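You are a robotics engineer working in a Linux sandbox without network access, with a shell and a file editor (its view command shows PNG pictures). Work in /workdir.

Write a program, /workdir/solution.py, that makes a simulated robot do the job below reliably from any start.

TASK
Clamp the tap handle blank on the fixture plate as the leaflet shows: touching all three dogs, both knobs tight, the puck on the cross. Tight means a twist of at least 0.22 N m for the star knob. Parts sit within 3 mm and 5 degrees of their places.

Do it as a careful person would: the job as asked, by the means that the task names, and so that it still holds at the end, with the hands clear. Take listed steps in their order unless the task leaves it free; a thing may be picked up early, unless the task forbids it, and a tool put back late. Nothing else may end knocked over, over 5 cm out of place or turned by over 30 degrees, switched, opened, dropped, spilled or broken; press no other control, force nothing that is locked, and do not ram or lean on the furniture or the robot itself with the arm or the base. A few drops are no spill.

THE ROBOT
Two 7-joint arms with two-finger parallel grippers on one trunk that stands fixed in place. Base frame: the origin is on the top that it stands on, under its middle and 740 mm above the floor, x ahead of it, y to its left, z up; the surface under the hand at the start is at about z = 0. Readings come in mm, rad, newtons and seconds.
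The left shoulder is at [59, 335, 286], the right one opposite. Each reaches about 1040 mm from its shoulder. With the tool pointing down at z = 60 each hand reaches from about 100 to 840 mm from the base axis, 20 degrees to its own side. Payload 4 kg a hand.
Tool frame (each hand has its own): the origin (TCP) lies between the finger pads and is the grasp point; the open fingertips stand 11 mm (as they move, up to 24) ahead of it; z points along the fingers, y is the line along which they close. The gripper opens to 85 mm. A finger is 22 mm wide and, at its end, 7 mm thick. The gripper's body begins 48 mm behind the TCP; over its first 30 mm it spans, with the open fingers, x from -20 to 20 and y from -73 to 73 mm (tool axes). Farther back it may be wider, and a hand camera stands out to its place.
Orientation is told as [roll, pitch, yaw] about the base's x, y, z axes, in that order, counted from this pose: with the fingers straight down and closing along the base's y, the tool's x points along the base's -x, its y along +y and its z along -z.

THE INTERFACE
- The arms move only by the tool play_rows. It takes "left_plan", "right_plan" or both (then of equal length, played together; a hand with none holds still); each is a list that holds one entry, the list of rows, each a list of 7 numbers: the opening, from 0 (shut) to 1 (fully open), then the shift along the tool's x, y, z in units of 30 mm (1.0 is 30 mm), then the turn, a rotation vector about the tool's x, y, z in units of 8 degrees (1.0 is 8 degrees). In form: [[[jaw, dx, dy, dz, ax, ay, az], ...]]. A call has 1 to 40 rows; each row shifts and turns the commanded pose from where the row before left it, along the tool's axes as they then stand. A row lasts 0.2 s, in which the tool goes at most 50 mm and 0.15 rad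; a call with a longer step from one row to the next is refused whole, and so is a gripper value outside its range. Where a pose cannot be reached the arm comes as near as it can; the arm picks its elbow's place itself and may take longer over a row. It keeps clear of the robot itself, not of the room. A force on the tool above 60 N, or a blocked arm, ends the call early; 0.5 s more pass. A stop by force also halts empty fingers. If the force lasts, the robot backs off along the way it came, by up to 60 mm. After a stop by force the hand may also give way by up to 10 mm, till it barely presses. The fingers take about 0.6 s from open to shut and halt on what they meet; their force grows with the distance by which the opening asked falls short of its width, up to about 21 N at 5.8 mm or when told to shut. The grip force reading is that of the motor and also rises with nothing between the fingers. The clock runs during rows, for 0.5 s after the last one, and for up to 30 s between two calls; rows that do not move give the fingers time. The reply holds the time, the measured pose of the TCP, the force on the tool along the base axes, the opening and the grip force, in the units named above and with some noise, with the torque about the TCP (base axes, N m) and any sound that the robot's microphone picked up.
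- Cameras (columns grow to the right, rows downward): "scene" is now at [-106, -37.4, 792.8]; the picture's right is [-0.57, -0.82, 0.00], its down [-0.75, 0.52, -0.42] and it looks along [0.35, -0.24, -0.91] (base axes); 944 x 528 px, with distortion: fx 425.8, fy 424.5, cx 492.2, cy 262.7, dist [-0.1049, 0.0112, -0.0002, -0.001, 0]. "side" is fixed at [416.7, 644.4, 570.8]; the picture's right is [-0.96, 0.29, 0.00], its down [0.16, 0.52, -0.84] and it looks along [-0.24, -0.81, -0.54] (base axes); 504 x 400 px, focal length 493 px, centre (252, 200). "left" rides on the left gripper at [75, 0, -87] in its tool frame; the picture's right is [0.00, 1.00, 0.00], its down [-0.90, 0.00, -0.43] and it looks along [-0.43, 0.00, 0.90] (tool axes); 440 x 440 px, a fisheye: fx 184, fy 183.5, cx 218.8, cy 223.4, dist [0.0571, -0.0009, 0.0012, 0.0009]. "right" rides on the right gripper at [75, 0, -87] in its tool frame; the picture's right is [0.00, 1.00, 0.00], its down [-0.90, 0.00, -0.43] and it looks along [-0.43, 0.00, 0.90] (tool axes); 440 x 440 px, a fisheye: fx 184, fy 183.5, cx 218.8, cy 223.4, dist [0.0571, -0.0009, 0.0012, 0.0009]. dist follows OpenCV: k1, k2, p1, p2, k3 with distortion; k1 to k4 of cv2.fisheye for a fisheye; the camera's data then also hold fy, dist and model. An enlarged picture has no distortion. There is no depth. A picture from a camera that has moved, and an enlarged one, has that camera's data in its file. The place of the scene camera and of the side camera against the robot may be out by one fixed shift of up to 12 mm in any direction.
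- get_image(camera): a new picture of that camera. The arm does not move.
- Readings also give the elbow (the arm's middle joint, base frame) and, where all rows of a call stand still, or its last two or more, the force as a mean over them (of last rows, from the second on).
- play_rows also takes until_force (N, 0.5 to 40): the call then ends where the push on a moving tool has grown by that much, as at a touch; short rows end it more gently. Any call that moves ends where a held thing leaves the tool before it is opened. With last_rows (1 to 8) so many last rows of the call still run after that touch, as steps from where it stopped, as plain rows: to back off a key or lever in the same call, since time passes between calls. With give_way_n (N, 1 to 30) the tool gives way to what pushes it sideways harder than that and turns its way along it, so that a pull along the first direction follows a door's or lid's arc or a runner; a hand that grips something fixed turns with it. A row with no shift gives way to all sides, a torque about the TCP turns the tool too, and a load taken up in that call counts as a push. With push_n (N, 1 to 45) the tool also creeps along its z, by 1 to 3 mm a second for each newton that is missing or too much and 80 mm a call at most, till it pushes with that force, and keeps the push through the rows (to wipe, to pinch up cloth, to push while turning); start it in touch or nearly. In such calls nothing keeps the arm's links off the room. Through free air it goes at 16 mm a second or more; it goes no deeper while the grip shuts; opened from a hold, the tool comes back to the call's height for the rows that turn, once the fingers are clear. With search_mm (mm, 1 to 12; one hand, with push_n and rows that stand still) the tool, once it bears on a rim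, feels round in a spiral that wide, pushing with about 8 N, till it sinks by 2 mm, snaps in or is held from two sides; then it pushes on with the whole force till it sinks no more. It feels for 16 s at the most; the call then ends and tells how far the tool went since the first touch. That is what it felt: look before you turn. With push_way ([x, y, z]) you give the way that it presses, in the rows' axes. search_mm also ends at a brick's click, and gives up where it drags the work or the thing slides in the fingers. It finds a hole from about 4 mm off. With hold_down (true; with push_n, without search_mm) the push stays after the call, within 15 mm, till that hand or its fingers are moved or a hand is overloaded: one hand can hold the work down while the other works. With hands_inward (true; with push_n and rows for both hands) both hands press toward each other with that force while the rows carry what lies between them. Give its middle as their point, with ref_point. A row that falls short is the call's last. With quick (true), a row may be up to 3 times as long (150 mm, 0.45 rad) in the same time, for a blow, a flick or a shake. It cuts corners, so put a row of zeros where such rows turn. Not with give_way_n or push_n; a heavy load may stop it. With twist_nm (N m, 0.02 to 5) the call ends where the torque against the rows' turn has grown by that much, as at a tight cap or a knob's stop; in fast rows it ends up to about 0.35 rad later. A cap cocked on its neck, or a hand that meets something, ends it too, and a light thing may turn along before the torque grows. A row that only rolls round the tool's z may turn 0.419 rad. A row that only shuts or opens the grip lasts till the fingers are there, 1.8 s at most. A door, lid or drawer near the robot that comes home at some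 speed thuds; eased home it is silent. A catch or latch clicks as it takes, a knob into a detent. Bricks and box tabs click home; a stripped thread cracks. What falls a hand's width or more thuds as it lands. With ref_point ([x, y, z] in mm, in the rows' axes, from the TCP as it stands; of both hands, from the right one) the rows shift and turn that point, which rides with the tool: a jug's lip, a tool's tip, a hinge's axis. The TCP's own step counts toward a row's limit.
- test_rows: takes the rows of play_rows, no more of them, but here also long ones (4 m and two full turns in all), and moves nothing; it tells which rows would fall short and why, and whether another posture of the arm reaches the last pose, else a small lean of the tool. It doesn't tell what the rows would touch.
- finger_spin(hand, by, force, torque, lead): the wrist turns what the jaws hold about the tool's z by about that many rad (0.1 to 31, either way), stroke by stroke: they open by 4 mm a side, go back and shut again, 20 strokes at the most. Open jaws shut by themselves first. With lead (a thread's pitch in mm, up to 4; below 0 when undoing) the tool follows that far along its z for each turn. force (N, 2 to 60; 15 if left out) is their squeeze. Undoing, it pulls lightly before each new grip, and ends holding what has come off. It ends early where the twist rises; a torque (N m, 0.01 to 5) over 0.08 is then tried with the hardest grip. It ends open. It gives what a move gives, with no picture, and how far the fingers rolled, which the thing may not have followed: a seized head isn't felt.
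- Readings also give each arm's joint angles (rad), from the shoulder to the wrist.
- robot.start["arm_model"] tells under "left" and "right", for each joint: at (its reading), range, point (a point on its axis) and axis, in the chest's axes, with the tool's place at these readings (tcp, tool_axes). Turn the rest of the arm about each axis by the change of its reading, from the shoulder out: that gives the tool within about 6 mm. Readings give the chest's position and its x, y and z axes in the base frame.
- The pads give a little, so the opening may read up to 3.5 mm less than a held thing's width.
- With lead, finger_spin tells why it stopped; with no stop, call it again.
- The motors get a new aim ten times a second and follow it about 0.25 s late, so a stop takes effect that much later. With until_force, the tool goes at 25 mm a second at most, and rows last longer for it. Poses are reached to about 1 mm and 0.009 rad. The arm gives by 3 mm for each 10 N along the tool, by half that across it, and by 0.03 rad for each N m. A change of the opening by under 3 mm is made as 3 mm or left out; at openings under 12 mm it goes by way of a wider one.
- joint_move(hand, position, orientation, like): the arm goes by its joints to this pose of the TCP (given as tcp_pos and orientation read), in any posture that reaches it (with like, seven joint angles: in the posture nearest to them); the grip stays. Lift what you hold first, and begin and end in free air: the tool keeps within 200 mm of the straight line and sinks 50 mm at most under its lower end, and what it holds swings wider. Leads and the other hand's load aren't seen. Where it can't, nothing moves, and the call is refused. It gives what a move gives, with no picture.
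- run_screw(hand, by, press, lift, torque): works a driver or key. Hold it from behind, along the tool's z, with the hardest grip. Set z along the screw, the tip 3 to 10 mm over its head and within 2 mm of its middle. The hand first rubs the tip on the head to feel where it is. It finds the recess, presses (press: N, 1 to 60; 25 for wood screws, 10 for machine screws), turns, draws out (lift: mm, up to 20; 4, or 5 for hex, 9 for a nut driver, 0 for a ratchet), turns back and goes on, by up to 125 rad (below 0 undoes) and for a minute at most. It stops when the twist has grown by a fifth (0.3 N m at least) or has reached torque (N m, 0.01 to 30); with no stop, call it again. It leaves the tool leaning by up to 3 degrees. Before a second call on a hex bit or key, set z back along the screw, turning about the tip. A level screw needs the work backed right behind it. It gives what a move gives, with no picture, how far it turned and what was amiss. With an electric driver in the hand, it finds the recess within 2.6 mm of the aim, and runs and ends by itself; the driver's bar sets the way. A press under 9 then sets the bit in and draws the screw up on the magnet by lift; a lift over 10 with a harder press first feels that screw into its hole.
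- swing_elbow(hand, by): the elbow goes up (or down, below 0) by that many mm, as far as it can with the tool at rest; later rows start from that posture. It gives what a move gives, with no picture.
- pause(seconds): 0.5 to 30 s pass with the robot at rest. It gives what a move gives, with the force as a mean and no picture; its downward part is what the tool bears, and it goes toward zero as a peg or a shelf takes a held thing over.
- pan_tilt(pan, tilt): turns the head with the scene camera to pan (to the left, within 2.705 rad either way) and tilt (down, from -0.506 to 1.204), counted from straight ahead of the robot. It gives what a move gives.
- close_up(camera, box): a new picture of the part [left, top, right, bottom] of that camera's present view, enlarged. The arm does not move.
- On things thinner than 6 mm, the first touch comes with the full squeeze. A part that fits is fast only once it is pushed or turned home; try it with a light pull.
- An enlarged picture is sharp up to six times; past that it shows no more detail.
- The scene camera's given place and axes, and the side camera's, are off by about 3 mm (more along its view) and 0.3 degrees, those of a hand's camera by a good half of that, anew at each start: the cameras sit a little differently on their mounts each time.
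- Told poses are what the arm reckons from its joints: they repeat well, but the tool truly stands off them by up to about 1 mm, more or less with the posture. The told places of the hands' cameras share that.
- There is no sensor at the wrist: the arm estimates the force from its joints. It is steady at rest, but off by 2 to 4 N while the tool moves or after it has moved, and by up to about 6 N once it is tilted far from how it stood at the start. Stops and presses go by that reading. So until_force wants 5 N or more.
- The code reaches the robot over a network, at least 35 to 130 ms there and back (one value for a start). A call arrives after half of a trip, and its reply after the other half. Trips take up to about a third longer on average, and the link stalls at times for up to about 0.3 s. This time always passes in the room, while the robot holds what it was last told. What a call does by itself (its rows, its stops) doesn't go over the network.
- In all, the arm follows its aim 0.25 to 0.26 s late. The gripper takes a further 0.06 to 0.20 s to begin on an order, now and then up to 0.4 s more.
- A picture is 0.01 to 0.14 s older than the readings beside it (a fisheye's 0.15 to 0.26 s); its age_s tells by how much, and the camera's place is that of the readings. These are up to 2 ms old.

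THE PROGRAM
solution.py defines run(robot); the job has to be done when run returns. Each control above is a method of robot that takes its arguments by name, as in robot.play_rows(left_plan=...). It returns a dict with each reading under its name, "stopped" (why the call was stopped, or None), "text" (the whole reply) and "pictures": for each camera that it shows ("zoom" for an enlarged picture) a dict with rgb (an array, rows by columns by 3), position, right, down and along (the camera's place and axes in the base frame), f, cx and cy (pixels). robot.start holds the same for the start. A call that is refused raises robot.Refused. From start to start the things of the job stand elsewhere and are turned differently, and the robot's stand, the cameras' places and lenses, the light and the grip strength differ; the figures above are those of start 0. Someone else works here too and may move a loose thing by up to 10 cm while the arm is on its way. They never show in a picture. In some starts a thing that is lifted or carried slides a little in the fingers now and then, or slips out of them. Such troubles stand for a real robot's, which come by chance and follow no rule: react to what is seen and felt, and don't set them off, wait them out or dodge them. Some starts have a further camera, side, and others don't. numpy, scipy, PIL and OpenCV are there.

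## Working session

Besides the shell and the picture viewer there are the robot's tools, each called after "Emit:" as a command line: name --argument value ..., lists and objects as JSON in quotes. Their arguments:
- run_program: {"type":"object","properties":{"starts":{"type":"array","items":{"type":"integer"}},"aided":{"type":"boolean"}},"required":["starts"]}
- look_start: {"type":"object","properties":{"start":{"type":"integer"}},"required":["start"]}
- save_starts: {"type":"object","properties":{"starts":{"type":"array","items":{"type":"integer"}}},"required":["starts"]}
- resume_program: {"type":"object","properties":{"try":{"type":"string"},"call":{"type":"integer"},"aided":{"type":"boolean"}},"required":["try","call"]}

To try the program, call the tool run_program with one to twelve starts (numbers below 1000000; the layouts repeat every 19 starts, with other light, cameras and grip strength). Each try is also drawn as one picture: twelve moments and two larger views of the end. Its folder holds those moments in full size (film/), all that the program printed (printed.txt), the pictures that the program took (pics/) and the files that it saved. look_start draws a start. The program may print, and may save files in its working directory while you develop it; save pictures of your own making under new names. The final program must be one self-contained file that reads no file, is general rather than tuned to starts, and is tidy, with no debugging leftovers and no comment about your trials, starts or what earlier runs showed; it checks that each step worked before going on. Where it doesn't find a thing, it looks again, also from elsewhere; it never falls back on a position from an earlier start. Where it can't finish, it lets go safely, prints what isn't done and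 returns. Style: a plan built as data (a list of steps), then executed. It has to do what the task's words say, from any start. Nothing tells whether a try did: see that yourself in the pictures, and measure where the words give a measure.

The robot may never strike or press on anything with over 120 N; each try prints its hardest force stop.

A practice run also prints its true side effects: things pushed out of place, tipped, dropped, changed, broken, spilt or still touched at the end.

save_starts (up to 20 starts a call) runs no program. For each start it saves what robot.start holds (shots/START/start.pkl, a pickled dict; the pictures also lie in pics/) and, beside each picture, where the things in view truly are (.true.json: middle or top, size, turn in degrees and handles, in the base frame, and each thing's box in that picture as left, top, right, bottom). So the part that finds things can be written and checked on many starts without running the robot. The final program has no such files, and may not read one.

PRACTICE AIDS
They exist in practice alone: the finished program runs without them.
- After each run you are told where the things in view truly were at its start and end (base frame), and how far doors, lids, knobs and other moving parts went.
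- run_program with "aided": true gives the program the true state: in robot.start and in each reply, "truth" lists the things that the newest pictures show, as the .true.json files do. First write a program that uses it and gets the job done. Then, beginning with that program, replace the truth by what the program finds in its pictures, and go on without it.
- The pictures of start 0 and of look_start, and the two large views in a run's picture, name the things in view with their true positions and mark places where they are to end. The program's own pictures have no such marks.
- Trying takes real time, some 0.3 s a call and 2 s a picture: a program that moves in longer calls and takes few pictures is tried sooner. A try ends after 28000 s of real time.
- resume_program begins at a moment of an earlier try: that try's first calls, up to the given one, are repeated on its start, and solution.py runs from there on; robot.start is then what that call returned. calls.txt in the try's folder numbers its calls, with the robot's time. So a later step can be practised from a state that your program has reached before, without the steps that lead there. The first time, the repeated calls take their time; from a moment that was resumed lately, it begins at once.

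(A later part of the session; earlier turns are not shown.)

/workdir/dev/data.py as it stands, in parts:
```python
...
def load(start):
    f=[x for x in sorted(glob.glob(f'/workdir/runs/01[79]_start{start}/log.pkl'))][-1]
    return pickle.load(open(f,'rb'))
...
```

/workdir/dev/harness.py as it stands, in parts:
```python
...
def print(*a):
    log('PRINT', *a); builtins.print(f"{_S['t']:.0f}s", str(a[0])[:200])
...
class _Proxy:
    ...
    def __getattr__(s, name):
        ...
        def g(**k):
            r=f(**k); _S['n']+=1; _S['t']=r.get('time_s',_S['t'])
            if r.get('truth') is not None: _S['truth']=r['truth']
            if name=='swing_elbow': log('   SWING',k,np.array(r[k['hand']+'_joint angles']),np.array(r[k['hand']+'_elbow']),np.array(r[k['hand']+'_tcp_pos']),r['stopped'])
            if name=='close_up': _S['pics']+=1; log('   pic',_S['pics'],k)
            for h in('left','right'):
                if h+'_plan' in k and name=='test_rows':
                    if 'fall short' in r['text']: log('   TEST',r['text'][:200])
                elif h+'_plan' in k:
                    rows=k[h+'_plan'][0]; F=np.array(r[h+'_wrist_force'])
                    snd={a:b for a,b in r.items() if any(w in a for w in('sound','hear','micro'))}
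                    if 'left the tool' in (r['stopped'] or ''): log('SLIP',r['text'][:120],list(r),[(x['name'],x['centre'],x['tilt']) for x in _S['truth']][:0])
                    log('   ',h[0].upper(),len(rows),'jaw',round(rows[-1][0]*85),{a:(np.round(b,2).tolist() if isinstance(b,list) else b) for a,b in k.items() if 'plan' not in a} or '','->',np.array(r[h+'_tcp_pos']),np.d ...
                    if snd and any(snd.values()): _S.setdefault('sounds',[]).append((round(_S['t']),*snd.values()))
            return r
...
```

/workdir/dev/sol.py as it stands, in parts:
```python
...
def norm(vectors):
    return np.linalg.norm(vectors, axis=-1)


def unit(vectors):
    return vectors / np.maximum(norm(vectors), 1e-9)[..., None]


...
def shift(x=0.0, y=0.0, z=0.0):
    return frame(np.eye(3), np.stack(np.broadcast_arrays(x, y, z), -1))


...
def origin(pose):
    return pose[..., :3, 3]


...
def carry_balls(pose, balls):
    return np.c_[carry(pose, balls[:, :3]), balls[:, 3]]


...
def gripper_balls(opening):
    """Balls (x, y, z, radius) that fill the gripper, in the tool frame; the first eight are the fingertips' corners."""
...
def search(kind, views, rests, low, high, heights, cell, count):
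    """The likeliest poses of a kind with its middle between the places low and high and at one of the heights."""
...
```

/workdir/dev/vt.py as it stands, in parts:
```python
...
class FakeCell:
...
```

```bash
cd /workdir; sed -i "s/,list(r),\[(x\['name'\],x\['centre'\],x\['tilt'\]) for x in _S\['truth'\]\]\[:0\])/)/" dev/harness.py; grep -c "list(r)" dev/harness.py; for s in 97 116; do echo == $s; grep -E "PICK.*post|found post|TEST|PRINT" runs/038_start$s/log.txt | cut -c1-150 | tail -13; done; sed -n '/PICK left post .* width 9.5/,$p' runs/038_start116/log.txt | grep -E "^\[" | head -14 | cut -c1-200;  tail -3 runs/038_start116/calls.txt
```

```text
0
== 97
[ 117.6 c70]   found post [270.9 144.9  35. ] T0.0 h2.6 err [-0.1 -1.1 -0. ] trueT0 yaw-169.0 [0.06]
[ 133.5 c75]   found post [ 88.5 264.7  10.4] T89.8 h95.3 err [-1.5  0.7 -0.6] trueT90 yaw-93.0 [0.2]
[ 382.3 c248]  PICK right post [270.9 144.9  35. ] T0.0 h2.6 cost 2.2 width 22 lean 15 15 to [154.3 -10.   18. ]
[ 409.9 c269]   found post [154.9 -10.6  27.4] T0.0 h178.6 err [-0.1 -0.6  0.4] trueT0 yaw-158.0 [0.81]
[ 409.9 c269] PRINT Trouble with "put the post at (90, -65)": there is no way to take the post
[ 434.4 c274]   found post [ 88.7 264.2  11.3] T89.8 h95.4 err [-1.3  0.2  0.3] trueT90 yaw-93.0 [0.67]
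[ 434.4 c274]  PICK left post [ 88.7 264.2  11.3] T89.8 h95.4 cost 16.2 width 9.5 lean 45 0 to [ 161.  -122.6   29. ]
[ 474.2 c295]   found post [ 169.2 -121.8   28.8] T89.7 h-84.8 err [ 0.2  0.2 -0.2] trueT90 yaw90.0 [0.77]
[ 474.2 c295]  PICK left post [ 169.2 -121.8   28.8] T89.7 h-84.8 cost 11.4 width 22 lean 45 45 to [ 155.5 -189.7   18. ]
[ 516.6 c319]   found post [ 155.2 -188.7   27.7] T0.0 h0.8 err [0.2 1.3 0.7] trueT0 yaw-124.0 [0.74]
[1148.7 c689] PRINT The blank is clamped.
== 116
[ 467.7 c334]  PICK right post [271.5 146.2  36.7] T0.0 h1.0 cost 2.2 width 22 lean 15 15 to [156.7  -8.6  18. ]
[ 520.8 c366]   found post [156.9  -7.7  27.7] T0.0 h3.3 err [0.9 1.3 0.7] trueT0 yaw-113.0 [0.77]
[ 520.8 c366] PRINT Trouble with "put the post at (90, -65)": there is no way to take the post
[ 540.0 c371]   found post [ 89.5 265.    9.8] T89.2 h132.4 err [-0.5  1.  -1.2] trueT90 yaw-93.0 [0.57]
[ 540.0 c371] PRINT Trouble with "put the post at (90, -65)": there is no way to take the post
[ 544.6 c375]   found post [ 89.7 265.1  10.6] T89.2 h131.9 err [-0.3  1.1 -0.4] trueT90 yaw-93.0 [0.63]
[ 544.6 c375] PRINT Trouble with "put the post at (90, -65)": there is no way to take the post
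[ 555.8 c379]   found post [ 89.3 265.8   9.3] T89.2 h132.2 err [-0.7  1.8 -1.7] trueT90 yaw-93.0 [0.51]
[ 555.8 c379] PRINT Trouble with "put the post at (90, -65)": there is no way to take the post
[ 561.0 c383]   found post [ 89.3 265.   10.1] T89.2 h132.3 err [-0.7  1.  -0.9] trueT90 yaw-93.0 [0.53]
[ 561.0 c383] PRINT Trouble with "put the post at (90, -65)": there is no way to take the post
[ 566.5 c387]   found post [ 90.2 264.4  11.7] T89.2 h132.1 err [0.2 0.4 0.7] trueT90 yaw-93.0 [0.62]
[ 566.5 c387]  PICK left post [ 90.2 264.4  11.7] T89.2 h132.1 cost 15.9 width 9.5 lean 45 0 to [ 163.  -120.8   29. ]
[ 566.5 c387]  PICK left post [ 90.2 264.4  11.7] T89.2 h132.1 cost 15.9 width 9.5 lean 45 0 to [ 163.  -120.8   29. ]
[ 576.9 c388]     L 36 jaw 18  -> [108.4 158.3 116.7] [45.3  0.6 -3.3] F [ 0.4 -0.5  1.6] Tz 0.15 w 18.4 j [ 1.1  0.8 -0.6  2.   0.4  1.3  1.3]  
[ 578.5 c389]    SWING {'hand': 'left', 'by': 36.92999472060421} [ 1.4  0.7 -0.2  2.   0.2  1.2  1.6] [122.1  77.1 615.9] [108.4 158.5 116.9] None
[ 578.5 c390]    pic 110 {'camera': 'left', 'box': [179, 141, 256, 216]}
[ 578.5 c390]  REVIEW post moved [-0.7 -0.6  0. ] err [-0.6 -0.2  0.7] trueT90 yaw-93.0 [0.0, 0.0, 0.0, 0.0, 0.0, 0.0, 0.0, 0.0, 0.0, 0.0, 0.0, 0.59] lost []
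[ 583.4 c392]     L 21 jaw 18 {'until_force': 7.0} -> [110.3 228.5  44.8] [45.4  0.6 -2.6] F [0.6 0.1 0.4] Tz 0.21 w 18.4 j [ 1.3  0.8 -0.1  2.3  0.2  0.9  1.5]  
[ 585.1 c393]     L 6 jaw 18 {'until_force': 7.0} -> [110.7 245.6  28. ] [44.9  1.1 -2.7] F [0.6 0.  1.5] Tz 0.26 w 18.4 j [ 1.3  0.9 -0.1  2.3  0.3  0.8  1.5]  
[ 586.2 c394] Traceback (most recent call last):
392 583.4 s play_rows
393 585.1 s play_rows
394 586.2 s play_rows
```

```bash
cd /workdir/dev; cat > t19.py <<'E'
from tq import *
import json
im=cv2.imread('../runs/038_start97/film/'+sorted(__import__('os').listdir('../runs/038_start97/film'))[4]); print(im.shape)
out,start=pickle.load(open('../runs/033_start2/probe.pkl','rb'))
import re
c=FakeCell(start); arms={a.side:a for a in c.arms}; b=gripper_balls(85.); pts=[]
for side,mast,a,q,op,t,oj in out:
    m=re.search(r'row 3 \(row 3: (.*?); short by ([\d.]+) mm and ([\d.]+)',t)
    if 'every row' in t: p=q
    elif m and 'fall short: row 3' in t and float(m[3])==0: p=shift(*(unit(origin(a-q))*float(m[2])))@q
    else: continue
    pts.append(carry_balls(p,b))
P=np.vstack(pts)
for z0 in range(0,400,40):
    Q=P[(P[:,2]>z0)&(P[:,2]<=z0+40)]
    if len(Q):
        d=norm(Q[:,:2]-[-55,0])-Q[:,3]; k=d.argmin(); print(z0,'nearest reached to (-55,0):',d[k].round(),Q[k].round())
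s=cv2.imread('../start0/pics/000_side.png'); h=480
cv2.imwrite('/tmp/a.png',np.hstack([cv2.resize(x,None,fx=h/x.shape[0],fy=h/x.shape[0]) for x in (im,s)]))
E
python t19.py
```

```text
(400, 640, 3)
0 nearest reached to (-55,0): 71.0 [-8. 61. 33.  6.]
40 nearest reached to (-55,0): 48.0 [-15.  37.  73.   6.]
80 nearest reached to (-55,0): 29.0 [-28.  29. 115.  10.]
120 nearest reached to (-55,0): 31.0 [-27.  29. 128.  10.]
160 nearest reached to (-55,0): 34.0 [-19.  26. 180.  10.]
200 nearest reached to (-55,0): 36.0 [  8.  -8. 225.  27.]
240 nearest reached to (-55,0): 39.0 [ 29. -12. 274.  46.]
280 nearest reached to (-55,0): 29.0 [ 14. -29. 313.  46.]
320 nearest reached to (-55,0): 39.0 [ 11.  54. 339.  46.]
360 nearest reached to (-55,0): 51.0 [ 35. -36. 385.  46.]
```

View /tmp/a.png

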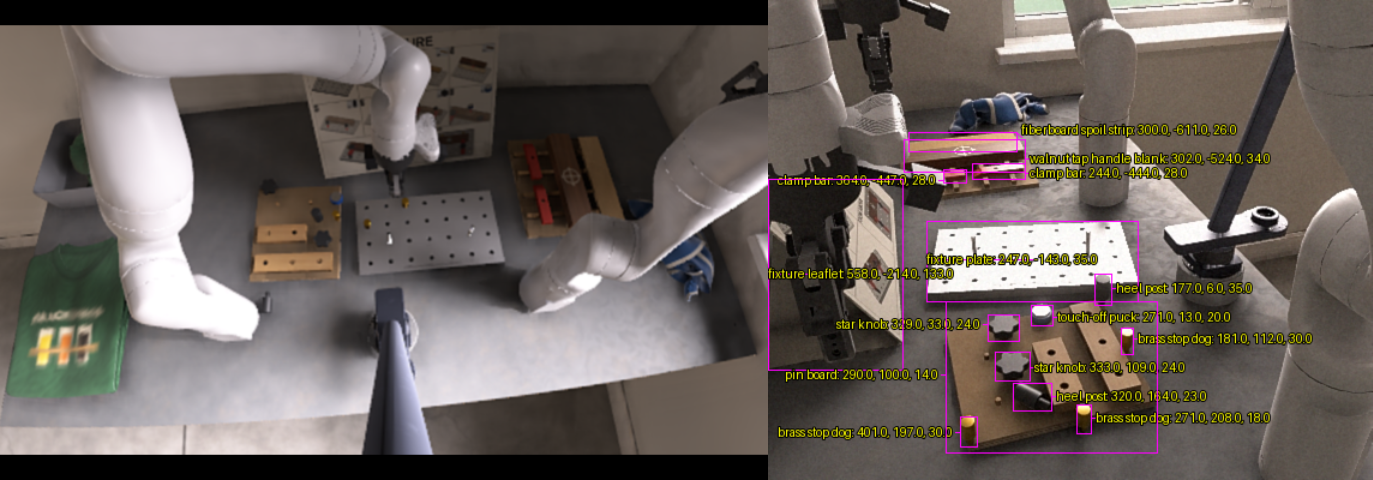

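```bash
cd /workdir; ls src dev | head -80; grep -n "mast" src/*.py; wc -l src/*.py
```

```text
dev:
__pycache__
adhoc.py
base.py
build.sh
c1.py
calib.pkl
data.py
deploy.sh
e1.py
e10.py
e2.py
e3.py
e4.py
e5.py
e6.py
e7.py
e8.py
e9.py
ed.py
guard.pkl
harness.py
kin0.py
lg.sh
mkworlds.py
mont.py
o0.txt
o1.txt
ov.py
pic.py
probe_solution.py
rl.py
small.pkl
sol.py
t1.py
t10.py
t11.py
t12.py
t13.py
t14.py
t15.py
t16.py
t17.py
t18.py
t19.py
t2.py
t3.py
t4.py
t5.py
t6.py
t7.py
t8.py
t9.py
td.py
tf.py
tg.py
tg2.py
tg3.py
tg4.py
tk.py
tp.py
tq.py
tr.py
truth.py
trv.py
vt.py
worlds0.pkl
worlds1.pkl

src:
p1_geometry.py
p2_shapes.py
p3_arm.py
p4_camera.py
p5_vision.py
p6_grips.py
p7_cell.py
p8_work.py
p9_plan.py
src/p2_shapes.py:54:    'mast': [rod(110, 0, 55), box(170, 76, 50, 120, -15), rod(130, 110, 900, -55)],
src/p7_cell.py:13:        self.trunk = [Thing('mast', np.eye(4))] + [arm.column for arm in self.arms]
  101 src/p1_geometry.py
  234 src/p2_shapes.py
  249 src/p3_arm.py
   46 src/p4_camera.py
  404 src/p5_vision.py
  191 src/p6_grips.py
  251 src/p7_cell.py
  442 src/p8_work.py
   47 src/p9_plan.py
 1965 total
```

```bash
cd /workdir; cat src/p1*.py src/p2*.py
```

```text
"""Clamp the tap handle blank on the fixture plate, in the order that the leaflet gives.

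Poses are 4x4 matrices in the base frame. Lengths are in mm; angles are in degrees, joint angles in rad.
"""
import copy
import functools
import itertools
from collections import Counter
from dataclasses import dataclass

import cv2
import numpy as np
from scipy.spatial.transform import Rotation


class Trouble(Exception):
    """A move or a step did not turn out as meant."""


# ---------------------------------------------------------------- geometry

X, Y, Z = np.eye(3)
DOWN = np.diag([-1.0, 1.0, -1.0, 1.0])  # a tool with its fingers straight down


def norm(vectors):
    return np.linalg.norm(vectors, axis=-1)


def unit(vectors):
    return vectors / np.maximum(norm(vectors), 1e-9)[..., None]


def frame(axes, origin):
    pose = np.zeros(np.broadcast_shapes(np.shape(axes)[:-2], np.shape(origin)[:-1]) + (4, 4))
    pose[..., :3, :3], pose[..., :3, 3], pose[..., 3, 3] = axes, origin, 1
    return pose


def shift(x=0.0, y=0.0, z=0.0):
    return frame(np.eye(3), np.stack(np.broadcast_arrays(x, y, z), -1))


def spin(vectors):
    """The rotation matrices of rotation vectors (rad)."""
    vectors = np.asarray(vectors, float)
    return Rotation.from_rotvec(vectors.reshape(-1, 3)).as_matrix().reshape(vectors.shape + (3,))


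def turn(axis, degrees):
    return frame(spin(np.radians(degrees)[..., None] * axis), np.zeros(3))


def inverse(pose):
    back = np.swapaxes(pose[..., :3, :3], -1, -2)
    return frame(back, -(back @ pose[..., :3, 3:])[..., 0])


def carry(pose, points):
    """Points (n, 3), given in the frame of each pose, in the frame that the poses are given in."""
    return points @ np.swapaxes(pose[..., :3, :3], -1, -2) + pose[..., None, :3, 3]


def origin(pose):
    return pose[..., :3, 3]


def rotation_between(a, b):
    """The rotation vector (rad, base axes) that turns pose a into pose b."""
    matrix = b[..., :3, :3] @ np.swapaxes(a[..., :3, :3], -1, -2)
    return Rotation.from_matrix(matrix.reshape(-1, 3, 3)).as_rotvec().reshape(matrix.shape[:-1])


def apart(a, b):
    """How far two poses are apart, in mm and in degrees."""
    trace = (a[..., :3, :3] * b[..., :3, :3]).sum((-1, -2))
    return norm(origin(a) - origin(b)), np.degrees(np.arccos(np.clip((trace - 1) / 2, -1, 1)))


def angle(a, b):
    return np.degrees(np.arccos(np.clip((unit(a) * unit(b)).sum(-1), -1, 1)))


def tilt(pose):
    return angle(pose[..., :3, 2], Z)


def heading(pose):
    return np.degrees(np.arctan2(pose[..., 1, 0], pose[..., 0, 0]))


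def best_of(rated):
    """Of pairs of a score and a candidate, the one with the highest score."""
    return max(rated, key=lambda pair: pair[0], default=(0, None))


def grid(*values):
    """All combinations of the values, as one flat array for each."""
    return [axis.ravel() for axis in np.meshgrid(*values, indexing='ij')]


# ---------------------------------------------------------------- the things of the job

@dataclass(frozen=True)
class Solid:
    """An upright prism: a box or, if round, a cylinder, which may have lobes. A box may slope down to its nose."""
    x: float
    y: float
    half_x: float
    half_y: float
    low: float
    high: float
    round: bool = False
    colour: str = ''
    lobe_depth: float = 0.0
    bevel: float = 0.0
    nose: tuple = (0.0, 0.0)  # length and drop of the slope


def box(length, width, low, high, x=0.0, y=0.0, **looks):
    return Solid(x, y, length / 2, width / 2, low, high, **looks)


def rod(diameter, low, high, x=0.0, y=0.0, **looks):
    return Solid(x, y, diameter / 2, diameter / 2, low, high, True, **looks)


def circle(diameter, x, y, z, lobe_depth=0.0):
    around = np.linspace(0, 2 * np.pi, 49)
    radius = diameter / 2 - lobe_depth * np.sin(3 * around) ** 2
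    return np.c_[x + radius * np.cos(around), y + radius * np.sin(around), np.full(49, z)]


PLATE_TOP = 18.0
STUDS = [(-90, -20), (90, -20)]
HOLES = [(u, v) for u in range(-135, 136, 45) for v in (-65, -20, 25, 70) if (u, v) not in STUDS]
FIXTURES = ('plate', 'board', 'leaflet')
PARTS = {'blank': 1, 'strip': 1, 'bar': 2, 'puck': 1, 'dog': 3, 'knob': 2, 'post': 2}  # how many there are of each
SYMMETRY = {'plate': 360, 'blank': 180, 'strip': 180, 'bar': 360, 'puck': 15, 'dog': 15, 'knob': 60, 'post': 15}
WIDTHS = {'blank': 55, 'strip': 55, 'bar': 24, 'puck': 30, 'dog': 16, 'knob': 37.5, 'post': 22}  # between the fingers

SOLIDS = {
    'plate': [box(320, 180, 0, PLATE_TOP)] + [rod(8, PLATE_TOP, 70, *stud) for stud in STUDS],
    'board': [box(230, 200, 0, 12, colour='plywood'), box(40, 170, 12, 28, -80, 0), box(40, 110, 12, 28, -10, 30),
              rod(7, 12, 22, 70, -28), rod(7, 12, 22, 70, 52)],
    'leaflet': [box(308, 420, -2, 0, 154)],
    'dog': [rod(16, 0, 22, colour='brass', bevel=0.3), rod(9.5, -13.5, 0, colour='brass')],
    'post': [rod(22, 0, 32, colour='grey', bevel=0.2), rod(9.5, -13.5, 0, colour='grey')],
    'knob': [rod(41.8, 11.5, 23, colour='grey', lobe_depth=5, bevel=0.5), rod(18, 0, 11.5)],
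    'puck': [rod(30, 0, 12, colour='blue', bevel=0.2), rod(24.7, 12, 16)],
    'strip': [box(250, 55, 0, 8, colour='fibreboard')],
    'blank': [box(250, 55, 0, 24, colour='walnut')],
    'bar': [box(103, 24, 0, 12, -4.5, colour='red', nose=(17, 9))],
    'column': [rod(112, 0, 345)],
    'mast': [rod(110, 0, 55), box(170, 76, 50, 120, -15), rod(130, 110, 900, -55)],
    'link': [rod(112, -56, 56)],
}
MARKS = {  # lines that show on a thing's upper side
    'plate': [circle(10, *hole, PLATE_TOP) for hole in HOLES],
    'board': [circle(10.5, *hole, 28) for hole in ((-80, -60), (-80, 0), (-80, 60), (-10, 0), (-10, 60))],
    'blank': [circle(diameter, 0, 0, 24) for diameter in (37.7, 41.9)],
    'bar': [circle(9.6, 0, 0, 12), np.array([[30, -12, 12], [30, 12, 12]])],
}
FACES = {  # the height and the colour of an upper and a lower face
    'puck': [(16, 'steel'), (0, 'blue')], 'knob': [(23, 'grey'), (0, 'brass')],
}
EXTENT = {kind: max(np.hypot(abs(s.x) + s.half_x, abs(s.y) + s.half_y) for s in solids) + 20
          for kind, solids in SOLIDS.items()}


def is_round(kind):
    return SOLIDS[kind][0].round


def attitudes(tilts, step=360, spins=(0,)):
    """Ways to stand or lie: spun about the own axis, then tilted toward azimuths a step apart."""
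    tilts, azimuths, spins = grid(tilts, np.arange(0, 360, step), spins)
    return (turn(Z, azimuths) @ turn(Y, tilts) @ turn(Z, spins))[(tilts % 180 > 0) | (azimuths == 0)]


@dataclass(eq=False)
class Thing:
    kind: str
    pose: np.ndarray

    @property
    def centre(self):
        solid = SOLIDS[self.kind][0]
        return (self.pose @ [solid.x, solid.y, (solid.low + solid.high) / 2, 1])[:3]

    def turn_by(self, vector):
        """Turns the thing about its centre by a rotation vector (rad)."""
        self.pose = frame(spin(vector), self.centre) @ shift(*-self.centre) @ self.pose


def solid_distance(solid, points):
    """The signed distance from a solid of points given in its thing's frame."""
    def outside(a, b):
        return np.sqrt(np.maximum(a, 0) ** 2 + np.maximum(b, 0) ** 2) + np.minimum(np.maximum(a, b), 0)

    x, y, z = points[..., 0] - solid.x, points[..., 1] - solid.y, points[..., 2]
    if solid.round:
        side = np.sqrt(x * x + y * y) - solid.half_x
        if solid.lobe_depth:
            side += solid.lobe_depth * np.sin(3 * np.arctan2(y, x)) ** 2
    else:
        side = outside(np.abs(x) - solid.half_x, np.abs(y) - solid.half_y)
    nose, drop = solid.nose
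    top = solid.high - drop * np.clip((x - solid.half_x) / nose + 1, 0, 1) if nose else solid.high
    return outside(side, np.maximum(solid.low - z, z - top))


@functools.cache
def rims_of(solid):
    """The closed upper and lower outline of a solid."""
    if solid.round:
        return (circle(2 * (solid.half_x - solid.bevel), solid.x, solid.y, solid.high - solid.bevel / 2, solid.lobe_depth),
                circle(2 * solid.half_x, solid.x, solid.y, solid.low, solid.lobe_depth))
    x, y, (nose, drop) = solid.half_x, solid.half_y, solid.nose
    side = [(-x, y, 0), (x - nose, y, 0), (x, y, -drop)] if nose else [(-x, y, 0), (x, y, 0)]
    upper = np.array([*(np.array(side) * [1, -1, 1]), *side[::-1], (-x, -y, 0)]) + [solid.x, solid.y, solid.high]
    return upper, upper * [1, 1, 0] + solid.low * Z


@functools.cache
def balls_of(kind):
    """Balls (x, y, z, radius) that fill a thing."""
    balls = []
    for solid in SOLIDS[kind]:
        half = np.array([solid.half_x, solid.half_y, (solid.high - solid.low) / 2])
        radius = min(half.min(), 8)
        spans = [np.linspace(radius - h, h - radius, int(np.ceil((h - radius) / 7)) + 1) for h in half]
        points = np.stack(grid(*spans), -1)
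        if solid.round:
            points[:, :2] = unit(points[:, :2]) * np.abs(points[:, :2]).max(1, keepdims=True)
        balls += [[*point, radius] for point in points + [solid.x, solid.y, (solid.high + solid.low) / 2]]
    return np.array(balls)


def carry_balls(pose, balls):
    return np.c_[carry(pose, balls[:, :3]), balls[:, 3]]


def fingertip(opening):
    """How far the fingertips stand ahead of the TCP."""
    return np.sqrt(57.1 ** 2 - (opening / 2 - 5) ** 2) - 32.9


def gripper_balls(opening):
    """Balls (x, y, z, radius) that fill the gripper, in the tool frame; the first eight are the fingertips' corners."""
    tip, half = fingertip(opening), opening / 2
    knuckle, crank = np.array([half + 21.5, tip - 55]), np.array([52.5 + opening / 14, -66 - opening / 4.5])
    finger = [(x, half + y, tip, 0) for x in (-11, 11) for y in (0, 7)]
    finger += [(x, half + 3.5, tip - z, 3.5) for x in (-7.5, 0, 7.5) for z in (3.5, 9, 15, 22, 29, 36)]
    finger += [(x, half + 7, tip - z, 6.5) for x in (-4.5, 4.5) for z in (13, 22, 31)]
    finger += [(0, half + 10, tip - 41, 11)]
    finger += [(x, half + 8, tip - 51, 9.5) for x in (-8, 8)]
    finger += [(x, *point, 10) for x in (-9.5, 9.5) for point in np.linspace(knuckle, crank, 4)]
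    balls = [(x, side * y, z, radius) for x, y, z, radius in finger for side in (1, -1)]
    balls += [(0, y, z, 21) for y in (-20, 0, 20) for z in (-68, -88)]
    balls += [(0, 0, -118, 40), (0, 0, -145, 40), (-38, 0, -98, 20), (-38, 0, -114, 20), (52, 0, -105, 18),
              (83, 0, -100, 24)]
    balls += [(57, y, -155, 27) for y in (-28, 0, 28)] + [(0, 0, z, 46) for z in (-185, -225, -265, -310)]
    return np.array(balls, float)


def lowest(poses, balls):
    """The height of the lowest point of balls that ride with the poses."""
    heights = (poses[..., 2, :3] @ ball[:3] - ball[3] for ball in balls)
    return functools.reduce(np.minimum, heights) + poses[..., 2, 3]


class World:
    """What is known to stand on the table. Beyond the area of the job the hands keep high."""

    def __init__(self, things=()):
        self.things = list(things)
        self.lost = []  # things that are no longer where they were last known to be
        self.area = None

    def all(self, kind):
        return [thing for thing in self.things if thing.kind == kind]

    @property
    def plate(self):
        return self.all('plate')[0]

    def add(self, thing):
        self.things.append(thing)
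        if thing.kind != 'leaflet':
            places = carry(thing.pose, np.vstack(rims_of(SOLIDS[thing.kind][0])))[:, :2]
            corners = np.vstack([places - 100, places + 100, *(() if self.area is None else self.area)])
            self.area = corners.min(0), corners.max(0)

    def forget(self, thing):
        self.things.remove(thing)
        self.lost.append(thing)

    def without(self, thing):
        return World(other for other in self.things if other is not thing)

    def missing(self, kind):
        return PARTS[kind] - len(self.all(kind))

    def distance_to_limits(self, points, floor):
        """The distance of points from a floor over the table and from the limits that the hands keep within."""
        x, y, z = np.moveaxis(points, -1, 0)
        if self.area is None:
            above = z - 270
        else:
            inside = np.minimum(points[..., :2] - self.area[0], self.area[1] - points[..., :2]).min(-1)
            above = np.minimum(z - floor, np.maximum(inside, z - 170))
        return np.minimum(above, np.minimum(640 - x, 830 - np.abs(y)))

    def distance_to_things(self, points, others=(), ignore=()):
        """The distance of points from the nearest thing, up to 70 mm."""
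        flat = points.reshape(-1, 3)
        nearest = np.full(len(flat), 70.0)
        bounds = flat[:, :2].min(0), flat[:, :2].max(0)
        for thing in [*self.things, *others]:
            place = origin(thing.pose)[:2]
            if thing in ignore or norm(place - np.clip(place, *bounds)) > EXTENT[thing.kind] + 70:
                continue
            local = carry(inverse(thing.pose), flat)
            for solid in SOLIDS[thing.kind]:
                near = np.flatnonzero((np.abs(local[:, 0] - solid.x) < solid.half_x + 70)
                                      & (np.abs(local[:, 1] - solid.y) < solid.half_y + 70)
                                      & (local[:, 2] < solid.high + 70))
                nearest[near] = np.minimum(nearest[near], solid_distance(solid, local[near]))
        return nearest.reshape(points.shape[:-1])

    def distance(self, points, others=(), ignore=(), floor=0.0):
        return np.minimum(self.distance_to_limits(points, floor), self.distance_to_things(points, others, ignore))
```

```bash
cd /workdir; cat src/p3*.py src/p4*.py
```

```text
# ---------------------------------------------------------------- the arms

FULL_OPENING = 85.0
HIGH = 88.0  # the height that hands and loads keep when they travel


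class Arm:
    """One arm: its kinematics, its free paths and its moves."""

    def __init__(self, cell, side, start):
        self.cell, self.side = cell, side
        self.opening = min(FULL_OPENING, start[side + '_width'])
        self.held, self.hold, self.held_width = None, None, 0  # the load, its pose in the tool frame and its width
        self.failures, self.out_of_reach = [], []  # tool poses at which something went wrong, or that it can't take
        model = start['arm_model'][side]
        chest = frame(np.transpose(start['chest axes']), start['chest position'])
        self.at, self.limits = np.array(model['at']), np.array(model['range'])
        self.points = carry(chest, np.array(model['point']))
        self.axes = unit(np.array(model['axis']) @ chest[:3, :3].T)
        self.model_tool = chest @ frame(np.transpose(model['tool_axes']), model['tcp'])
        self.twists = np.zeros((7, 4, 4))
        self.twists[:, :3, :3] = np.cross(np.eye(3), self.axes[:, None])
        self.twists[:, :3, 3] = np.cross(self.points, self.axes)
        self.upright, points, axes = self.forward(np.zeros(7))
        self.signs = np.sign([axis[1 if joint % 2 else 2] for joint, axis in enumerate(axes)])
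        self.shoulder = np.array([*points[0, :2], points[1, 2]])
        self.lengths = np.diff([*points[1::2, 2], self.upright[2, 3]])
        self.column = Thing('column', shift(*self.shoulder[:2]))
        outward = np.sign(self.shoulder[1])
        self.rest = shift(*(self.shoulder + [170, 295 * outward, 50])) @ turn(Z, 180 + 60 * outward) @ DOWN
        self.at_rest = self.as_obstacles(self.posture(self.rest)[0])

    # readings

    def reading(self, name):
        return np.array(self.cell.reply[f'{self.side}_{name}'], float)

    @property
    def pose(self):
        axes = Rotation.from_euler('xyz', self.reading('orientation')).as_matrix()
        return frame(axes, self.reading('tcp_pos')) @ DOWN

    @property
    def joints(self):
        return self.reading('joint angles')

    @property
    def width(self):
        return float(self.reading('width'))

    @property
    def resting(self):
        return apart(self.pose, self.rest)[0] < 20

    # kinematics

    def forward(self, joints):
        """The tool's pose and a point and the axis of each joint."""
        change = (joints - self.at)[..., None, None]
        links = np.eye(4) + np.sin(change) * self.twists + (1 - np.cos(change)) * (self.twists @ self.twists)
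        for joint in range(1, 7):
            links[..., joint, :, :] = links[..., joint - 1, :, :] @ links[..., joint, :, :]
        points = carry(links, self.points[:, None])[..., 0, :]
        return links[..., 6, :, :] @ self.model_tool, points, (links[..., :3, :3] @ self.axes[..., None])[..., 0]

    def posture(self, poses):
        """Rough joint angles for tool poses with the elbow up, and how far (rad) they keep from all limits."""
        upper, fore, hand = self.lengths
        x, y, z = np.moveaxis(origin(poses) - hand * poses[..., :3, 2] - self.shoulder, -1, 0)
        span = np.sqrt(x * x + y * y + z * z)
        bend = np.arccos(np.clip((span ** 2 - upper ** 2 - fore ** 2) / (2 * upper * fore), -1, 1))
        swing = np.arctan2(y, x)
        lift = np.arctan2(np.hypot(x, y), z) - np.arctan2(fore * np.sin(bend), upper + fore * np.cos(bend))
        forearm = spin(swing[..., None] * Z) @ spin((lift + bend)[..., None] * Y)
        wrist = np.swapaxes(forearm, -1, -2) @ poses[..., :3, :3] @ self.upright[:3, :3].T
        joints = self.signs * np.stack([swing, lift, 0 * swing, bend, np.arctan2(wrist[..., 1, 2], wrist[..., 0, 2]),
                                        np.arccos(np.clip(wrist[..., 2, 2], -1, 1)),
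                                        np.arctan2(wrist[..., 2, 1], -wrist[..., 2, 0])], -1)
        room = np.minimum(joints - self.limits[:, 0], self.limits[:, 1] - joints) - [0.9, 0, 0, 0, 1.3, 0, 0.25]
        return joints, np.minimum(room.min(-1), np.minimum(bend - 0.35, np.abs(joints[..., 5]) - 0.25))

    def solve(self, pose, joints):
        """The joint angles for a tool pose, near the given ones."""
        for _ in range(6):
            tool, points, axes = self.forward(joints)
            miss = np.r_[(origin(pose) - origin(tool)) / 300, rotation_between(tool, pose)]
            jacobian = np.hstack([np.cross(axes, origin(tool) - points) / 300, axes])
            joints = joints + jacobian @ np.linalg.solve(jacobian.T @ jacobian + 1e-3 * np.eye(6), miss)
        return joints

    def effort(self, poses, since=None):
        """A cost of going to tool poses: about the seconds it takes, more near joint limits, infinite beyond."""
        joints, room = self.posture(poses)
        seconds = np.abs(joints - (self.joints if since is None else since)).max(-1) / 0.6
        return np.where(room > 0.04, seconds + 25 * np.maximum(0, 0.3 - room), np.inf)

    # free paths

    def link_points(self, joints):
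        shoulder, elbow, wrist = np.moveaxis(self.forward(joints)[1][..., 1::2, None, :], -3, 0)
        share = np.linspace(0.2, 1, 5)[:, None]
        return np.concatenate([shoulder + share * (elbow - shoulder), elbow + share * (wrist - elbow)], -2)

    def as_obstacles(self, joints):
        points = [*self.link_points(joints), *carry(self.forward(joints)[0], np.outer([-30, -110, -200], Z))]
        return [Thing('link', shift(*point)) for point in points]

    @property
    def other(self):
        return next(arm for arm in self.cell.arms if arm is not self)

    def link_clearance(self, joints, others=None):
        """How far the upper arm and forearm keep from everything; the other arm counts as resting unless given."""
        body = [part for part in self.cell.trunk if part is not self.column] + (others or self.other.at_rest)
        return self.cell.world.distance(self.link_points(joints), body).min(-1) - 50

    def balls(self):
        """The balls of the gripper and of what it holds."""
        if self.held is None:
            return gripper_balls(self.opening)
        return np.vstack([gripper_balls(self.width), carry_balls(self.hold, balls_of(self.held.kind))])

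    def clearance(self, poses, balls, ignore=(), floor=0.0, others=None):
        """How far balls that ride with the tool keep from everything, at each of the poses."""
        body = self.cell.trunk + (others or self.other.at_rest)
        return (self.cell.world.distance(carry(poses, balls[:, :3]), body, ignore, floor) - balls[:, 3]).min(-1)

    def body_clearance(self, poses, others=None):
        """How far the hand keeps from the robot, which guards itself against it as if it were fully open."""
        balls, body = gripper_balls(FULL_OPENING), World(self.cell.trunk + (others or self.other.at_rest))
        return (body.distance_to_things(carry(poses, balls[:, :3])) - balls[:, 3]).min(-1)

    def route(self, goal):
        """Tool poses along a free way to the goal, or None."""
        start, balls = self.pose, self.balls()
        others = self.other.as_obstacles(self.other.joints)
        ends = self.clearance(np.array([start, goal]), balls, floor=HIGH - 18, others=others)
        first, last = self.joints, self.solve(goal, self.posture(goal)[0])
        middle = self.posture(shift(*(self.shoulder + [300, -0.45 * self.shoulder[1], 20])) @ turn(Z, 180) @ DOWN)[0]
        raised = [[self.solve(shift(z=rise) @ start, first), self.solve(shift(z=rise) @ goal, last)]
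                  for rise in (40, 90, 160)]
        ways = [[], raised[0][:1], raised[0][1:], *raised, [middle], [raised[1][0], middle, raised[1][1]]]
        for growth, vias in itertools.product((0.1, 0.0), ways):
            stops = [first, *vias, last]
            joints = np.vstack([np.linspace(a, b, int(np.abs(a - b).max() / 0.04) + 2)
                                for a, b in zip(stops, stops[1:])])
            if np.abs(np.clip(joints, *self.limits.T) - joints).max() > 0.02:
                continue
            poses = self.forward(joints)[0]
            share = np.linspace(0, 1, len(poses))[:, None]
            poses[:, :3, 3] += (1 - share) * origin(start - poses[0]) + share * origin(goal - poses[-1])
            wanted = np.minimum(15, np.minimum(ends[0] - 2 + growth * apart(poses, start)[0],
                                               ends[1] - 2 + growth * apart(poses, goal)[0]))
            links, body = self.link_clearance(joints, others), self.body_clearance(poses, others)
            if (growth or wanted.min() > 0) and links.min() > min(0, links[0] - 10) and body.min() > min(4, *body[[0, -1]] - 2) \
                    and (self.clearance(poses, balls, floor=HIGH - 18, others=others) >= wanted).all():
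                return [*poses[1:-1], goal]
        return None

    # moves

    def rows(self, poses, step=40.0, twist=7.5):
        """Rows that lead from the present pose along the poses, each of at most `step` mm and `twist` degrees."""
        path = np.array([self.pose, *poses])
        length, swing = apart(path[:-1], path[1:])
        marks = np.r_[0, np.cumsum(np.maximum(np.maximum(length / step, swing / twist), 1e-6))]
        rows, last = [], path[0]
        for mark in np.linspace(0, marks[-1], int(np.ceil(marks[-1])) + 1)[1:]:
            leg = min(np.searchsorted(marks, mark), len(poses))
            a, b, share = path[leg - 1], path[leg], (mark - marks[leg - 1]) / (marks[leg] - marks[leg - 1])
            pose = frame(spin(share * rotation_between(a, b)) @ a[:3, :3], origin(a + share * (b - a)))
            change = inverse(last) @ pose
            rows.append(self.row(origin(change), np.degrees(rotation_between(np.eye(4), change))))
            last = pose
        return rows

    def row(self, move=(0, 0, 0), degrees=(0, 0, 0)):
        return [self.opening / FULL_OPENING, *(float(mm) / 30 for mm in move), *(float(d) / 8 for d in degrees)]

    def play(self, rows, **options):
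        """Plays rows; tells why they were stopped, or None."""
        for first in range(0, len(rows), 40):
            self.cell.call('play_rows', **{self.side + '_plan': [rows[first:first + 40]]}, **options)
            if self.held and self.width < 4:
                thing = self.give_up_load()
                raise Trouble(f'the {thing.kind} slipped out of the fingers')
            if self.cell.reply['stopped']:
                break
        return self.cell.reply['stopped']

    def can_follow(self, *poses):
        return 'fall short' not in self.cell.robot.test_rows(**{self.side + '_plan': [self.rows(poses)]})['text']

    def go(self, *poses):
        """Moves through free air and checks that the hand has arrived."""
        length = apart(self.pose, poses[-1])[0]
        stopped = self.play(self.rows(poses) + [self.row()])
        distance, degrees = apart(self.pose, poses[-1])
        if stopped or distance > 6 + 0.015 * length or degrees > 2.5:
            self.fail(poses[-1], f'the {self.side} hand did not arrive ({stopped or "it fell short"})')

    def travel(self, goal):
        path = self.route(goal)
        if path is None:
            self.fail(goal, f'no free way for the {self.side} hand')
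        self.go(*path)
        elbows = self.forward(np.array([self.joints, self.posture(goal)[0]]))[1][:, 3]
        if norm(elbows[1] - elbows[0]) > 90:
            self.cell.call('swing_elbow', hand=self.side, by=float(elbows[1, 2] - elbows[0, 2] + 10))

    def feel(self, goal, beyond=(0, 0, 0), force=7.0):
        """Moves gently to the goal and on by `beyond`, unless it meets something; tells how far it is from the goal."""
        left = apart(self.pose, goal)[0]
        while True:
            stopped = self.play(self.rows([shift(*beyond) @ goal], step=5) + [self.row()], until_force=force)
            before, left = left, apart(self.pose, goal)[0]
            if not stopped or left < 1.5 or before - left < 1:
                return left

    def settle(self, goal):
        """Works off the last millimetre to a goal."""
        for _ in range(3):
            if apart(self.pose, goal)[0] > 0.6:
                self.go(goal)

    def roll(self, degrees, lead=0.0, step=23.9, **options):
        """Rolls the tool about its z, following a thread's lead; tells why it was stopped, or None."""
        count = int(abs(degrees) // step) + 1
        return self.play([self.row(lead * degrees / 360 / count * Z, degrees / count * Z)] * count, **options)

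    def own_axes(self, vector):
        return [float(part) for part in vector @ self.pose[:3, :3]]

    def set_opening(self, opening):
        self.opening = float(np.clip(opening, 0, FULL_OPENING))
        self.play([self.row()])

    def give_up_load(self):
        """Notes that the fingers no longer hold their load, which then has to be looked for."""
        thing, self.held = self.held, None
        thing.pose = self.pose @ self.hold
        self.cell.world.lost.append(thing)
        return thing

    def fail(self, pose, message):
        self.failures.append(pose)
        raise Trouble(message)


# ---------------------------------------------------------------- cameras

def picture_pose(picture):
    return frame(np.column_stack([picture['right'], picture['down'], picture['along']]), picture['position'])


class Camera:
    """The scene camera or a hand's camera, with the correction found for its mount."""

    def __init__(self, cell, name, picture, arm=None):
        self.cell, self.name, self.lens, self.arm = cell, name, picture, arm
        self.mount = inverse(arm.pose) @ picture_pose(picture) if arm else picture_pose(picture)
        self.correction = np.eye(4)
        self.stiffness = 0.3 / np.repeat([2.0, 0.003] if arm else [8.0, 0.005], 3) ** 2  # against shifts and turns
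        logs = np.log(picture['rgb'].reshape(-1, 3) + 8.0)
        self.cast = np.median(logs - logs[:, 1:2], 0)  # the tint of the light

    @property
    def pose(self):
        return self.arm.pose @ self.mount if self.arm else self.mount

    def pixels(self, points):
        """Where points, given in the camera's frame, lie in its plain picture."""
        sideways = np.maximum(norm(points[:, :2]), 1e-9)
        off_axis = np.arctan2(sideways, points[:, 2])
        if self.lens.get('model') != 'fisheye':
            off_axis = np.tan(np.minimum(off_axis, 1.0))
        k1, k2 = self.lens.get('dist', (0, 0))[:2]
        radius = self.lens['f'] * off_axis * (1 + k1 * off_axis ** 2 + k2 * off_axis ** 4)
        return [self.lens['cx'], self.lens['cy']] + points[:, :2] * (radius / sideways)[:, None]

    def look(self, point, half_width):
        """An enlarged picture of what lies within half_width (mm) to either side of the point."""
        size = np.array(self.lens['rgb'].shape[1::-1])
        local = carry(inverse(self.pose), np.array([point], float))[0]
        half = half_width * norm(local) / local[2] * np.array([1, size[1] / size[0], 0])
        corners = self.pixels(local + half * [[-1, -1, 0], [1, -1, 0], [-1, 1, 0], [1, 1, 0]])
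        low = np.clip([corners[::2, 0].max(), corners[:2, 1].max()], 0, size - 20)
        high = np.clip([corners[1::2, 0].min(), corners[2:, 1].min()], low + 20, size)
        reply = self.cell.robot.close_up(camera=self.name, box=[int(round(edge)) for edge in (*low, *high)])
        view = View(self, reply['pictures']['zoom'])
        if self.arm:
            view.cover(carry_balls(self.arm.pose, gripper_balls(self.arm.width)))
        return view
```

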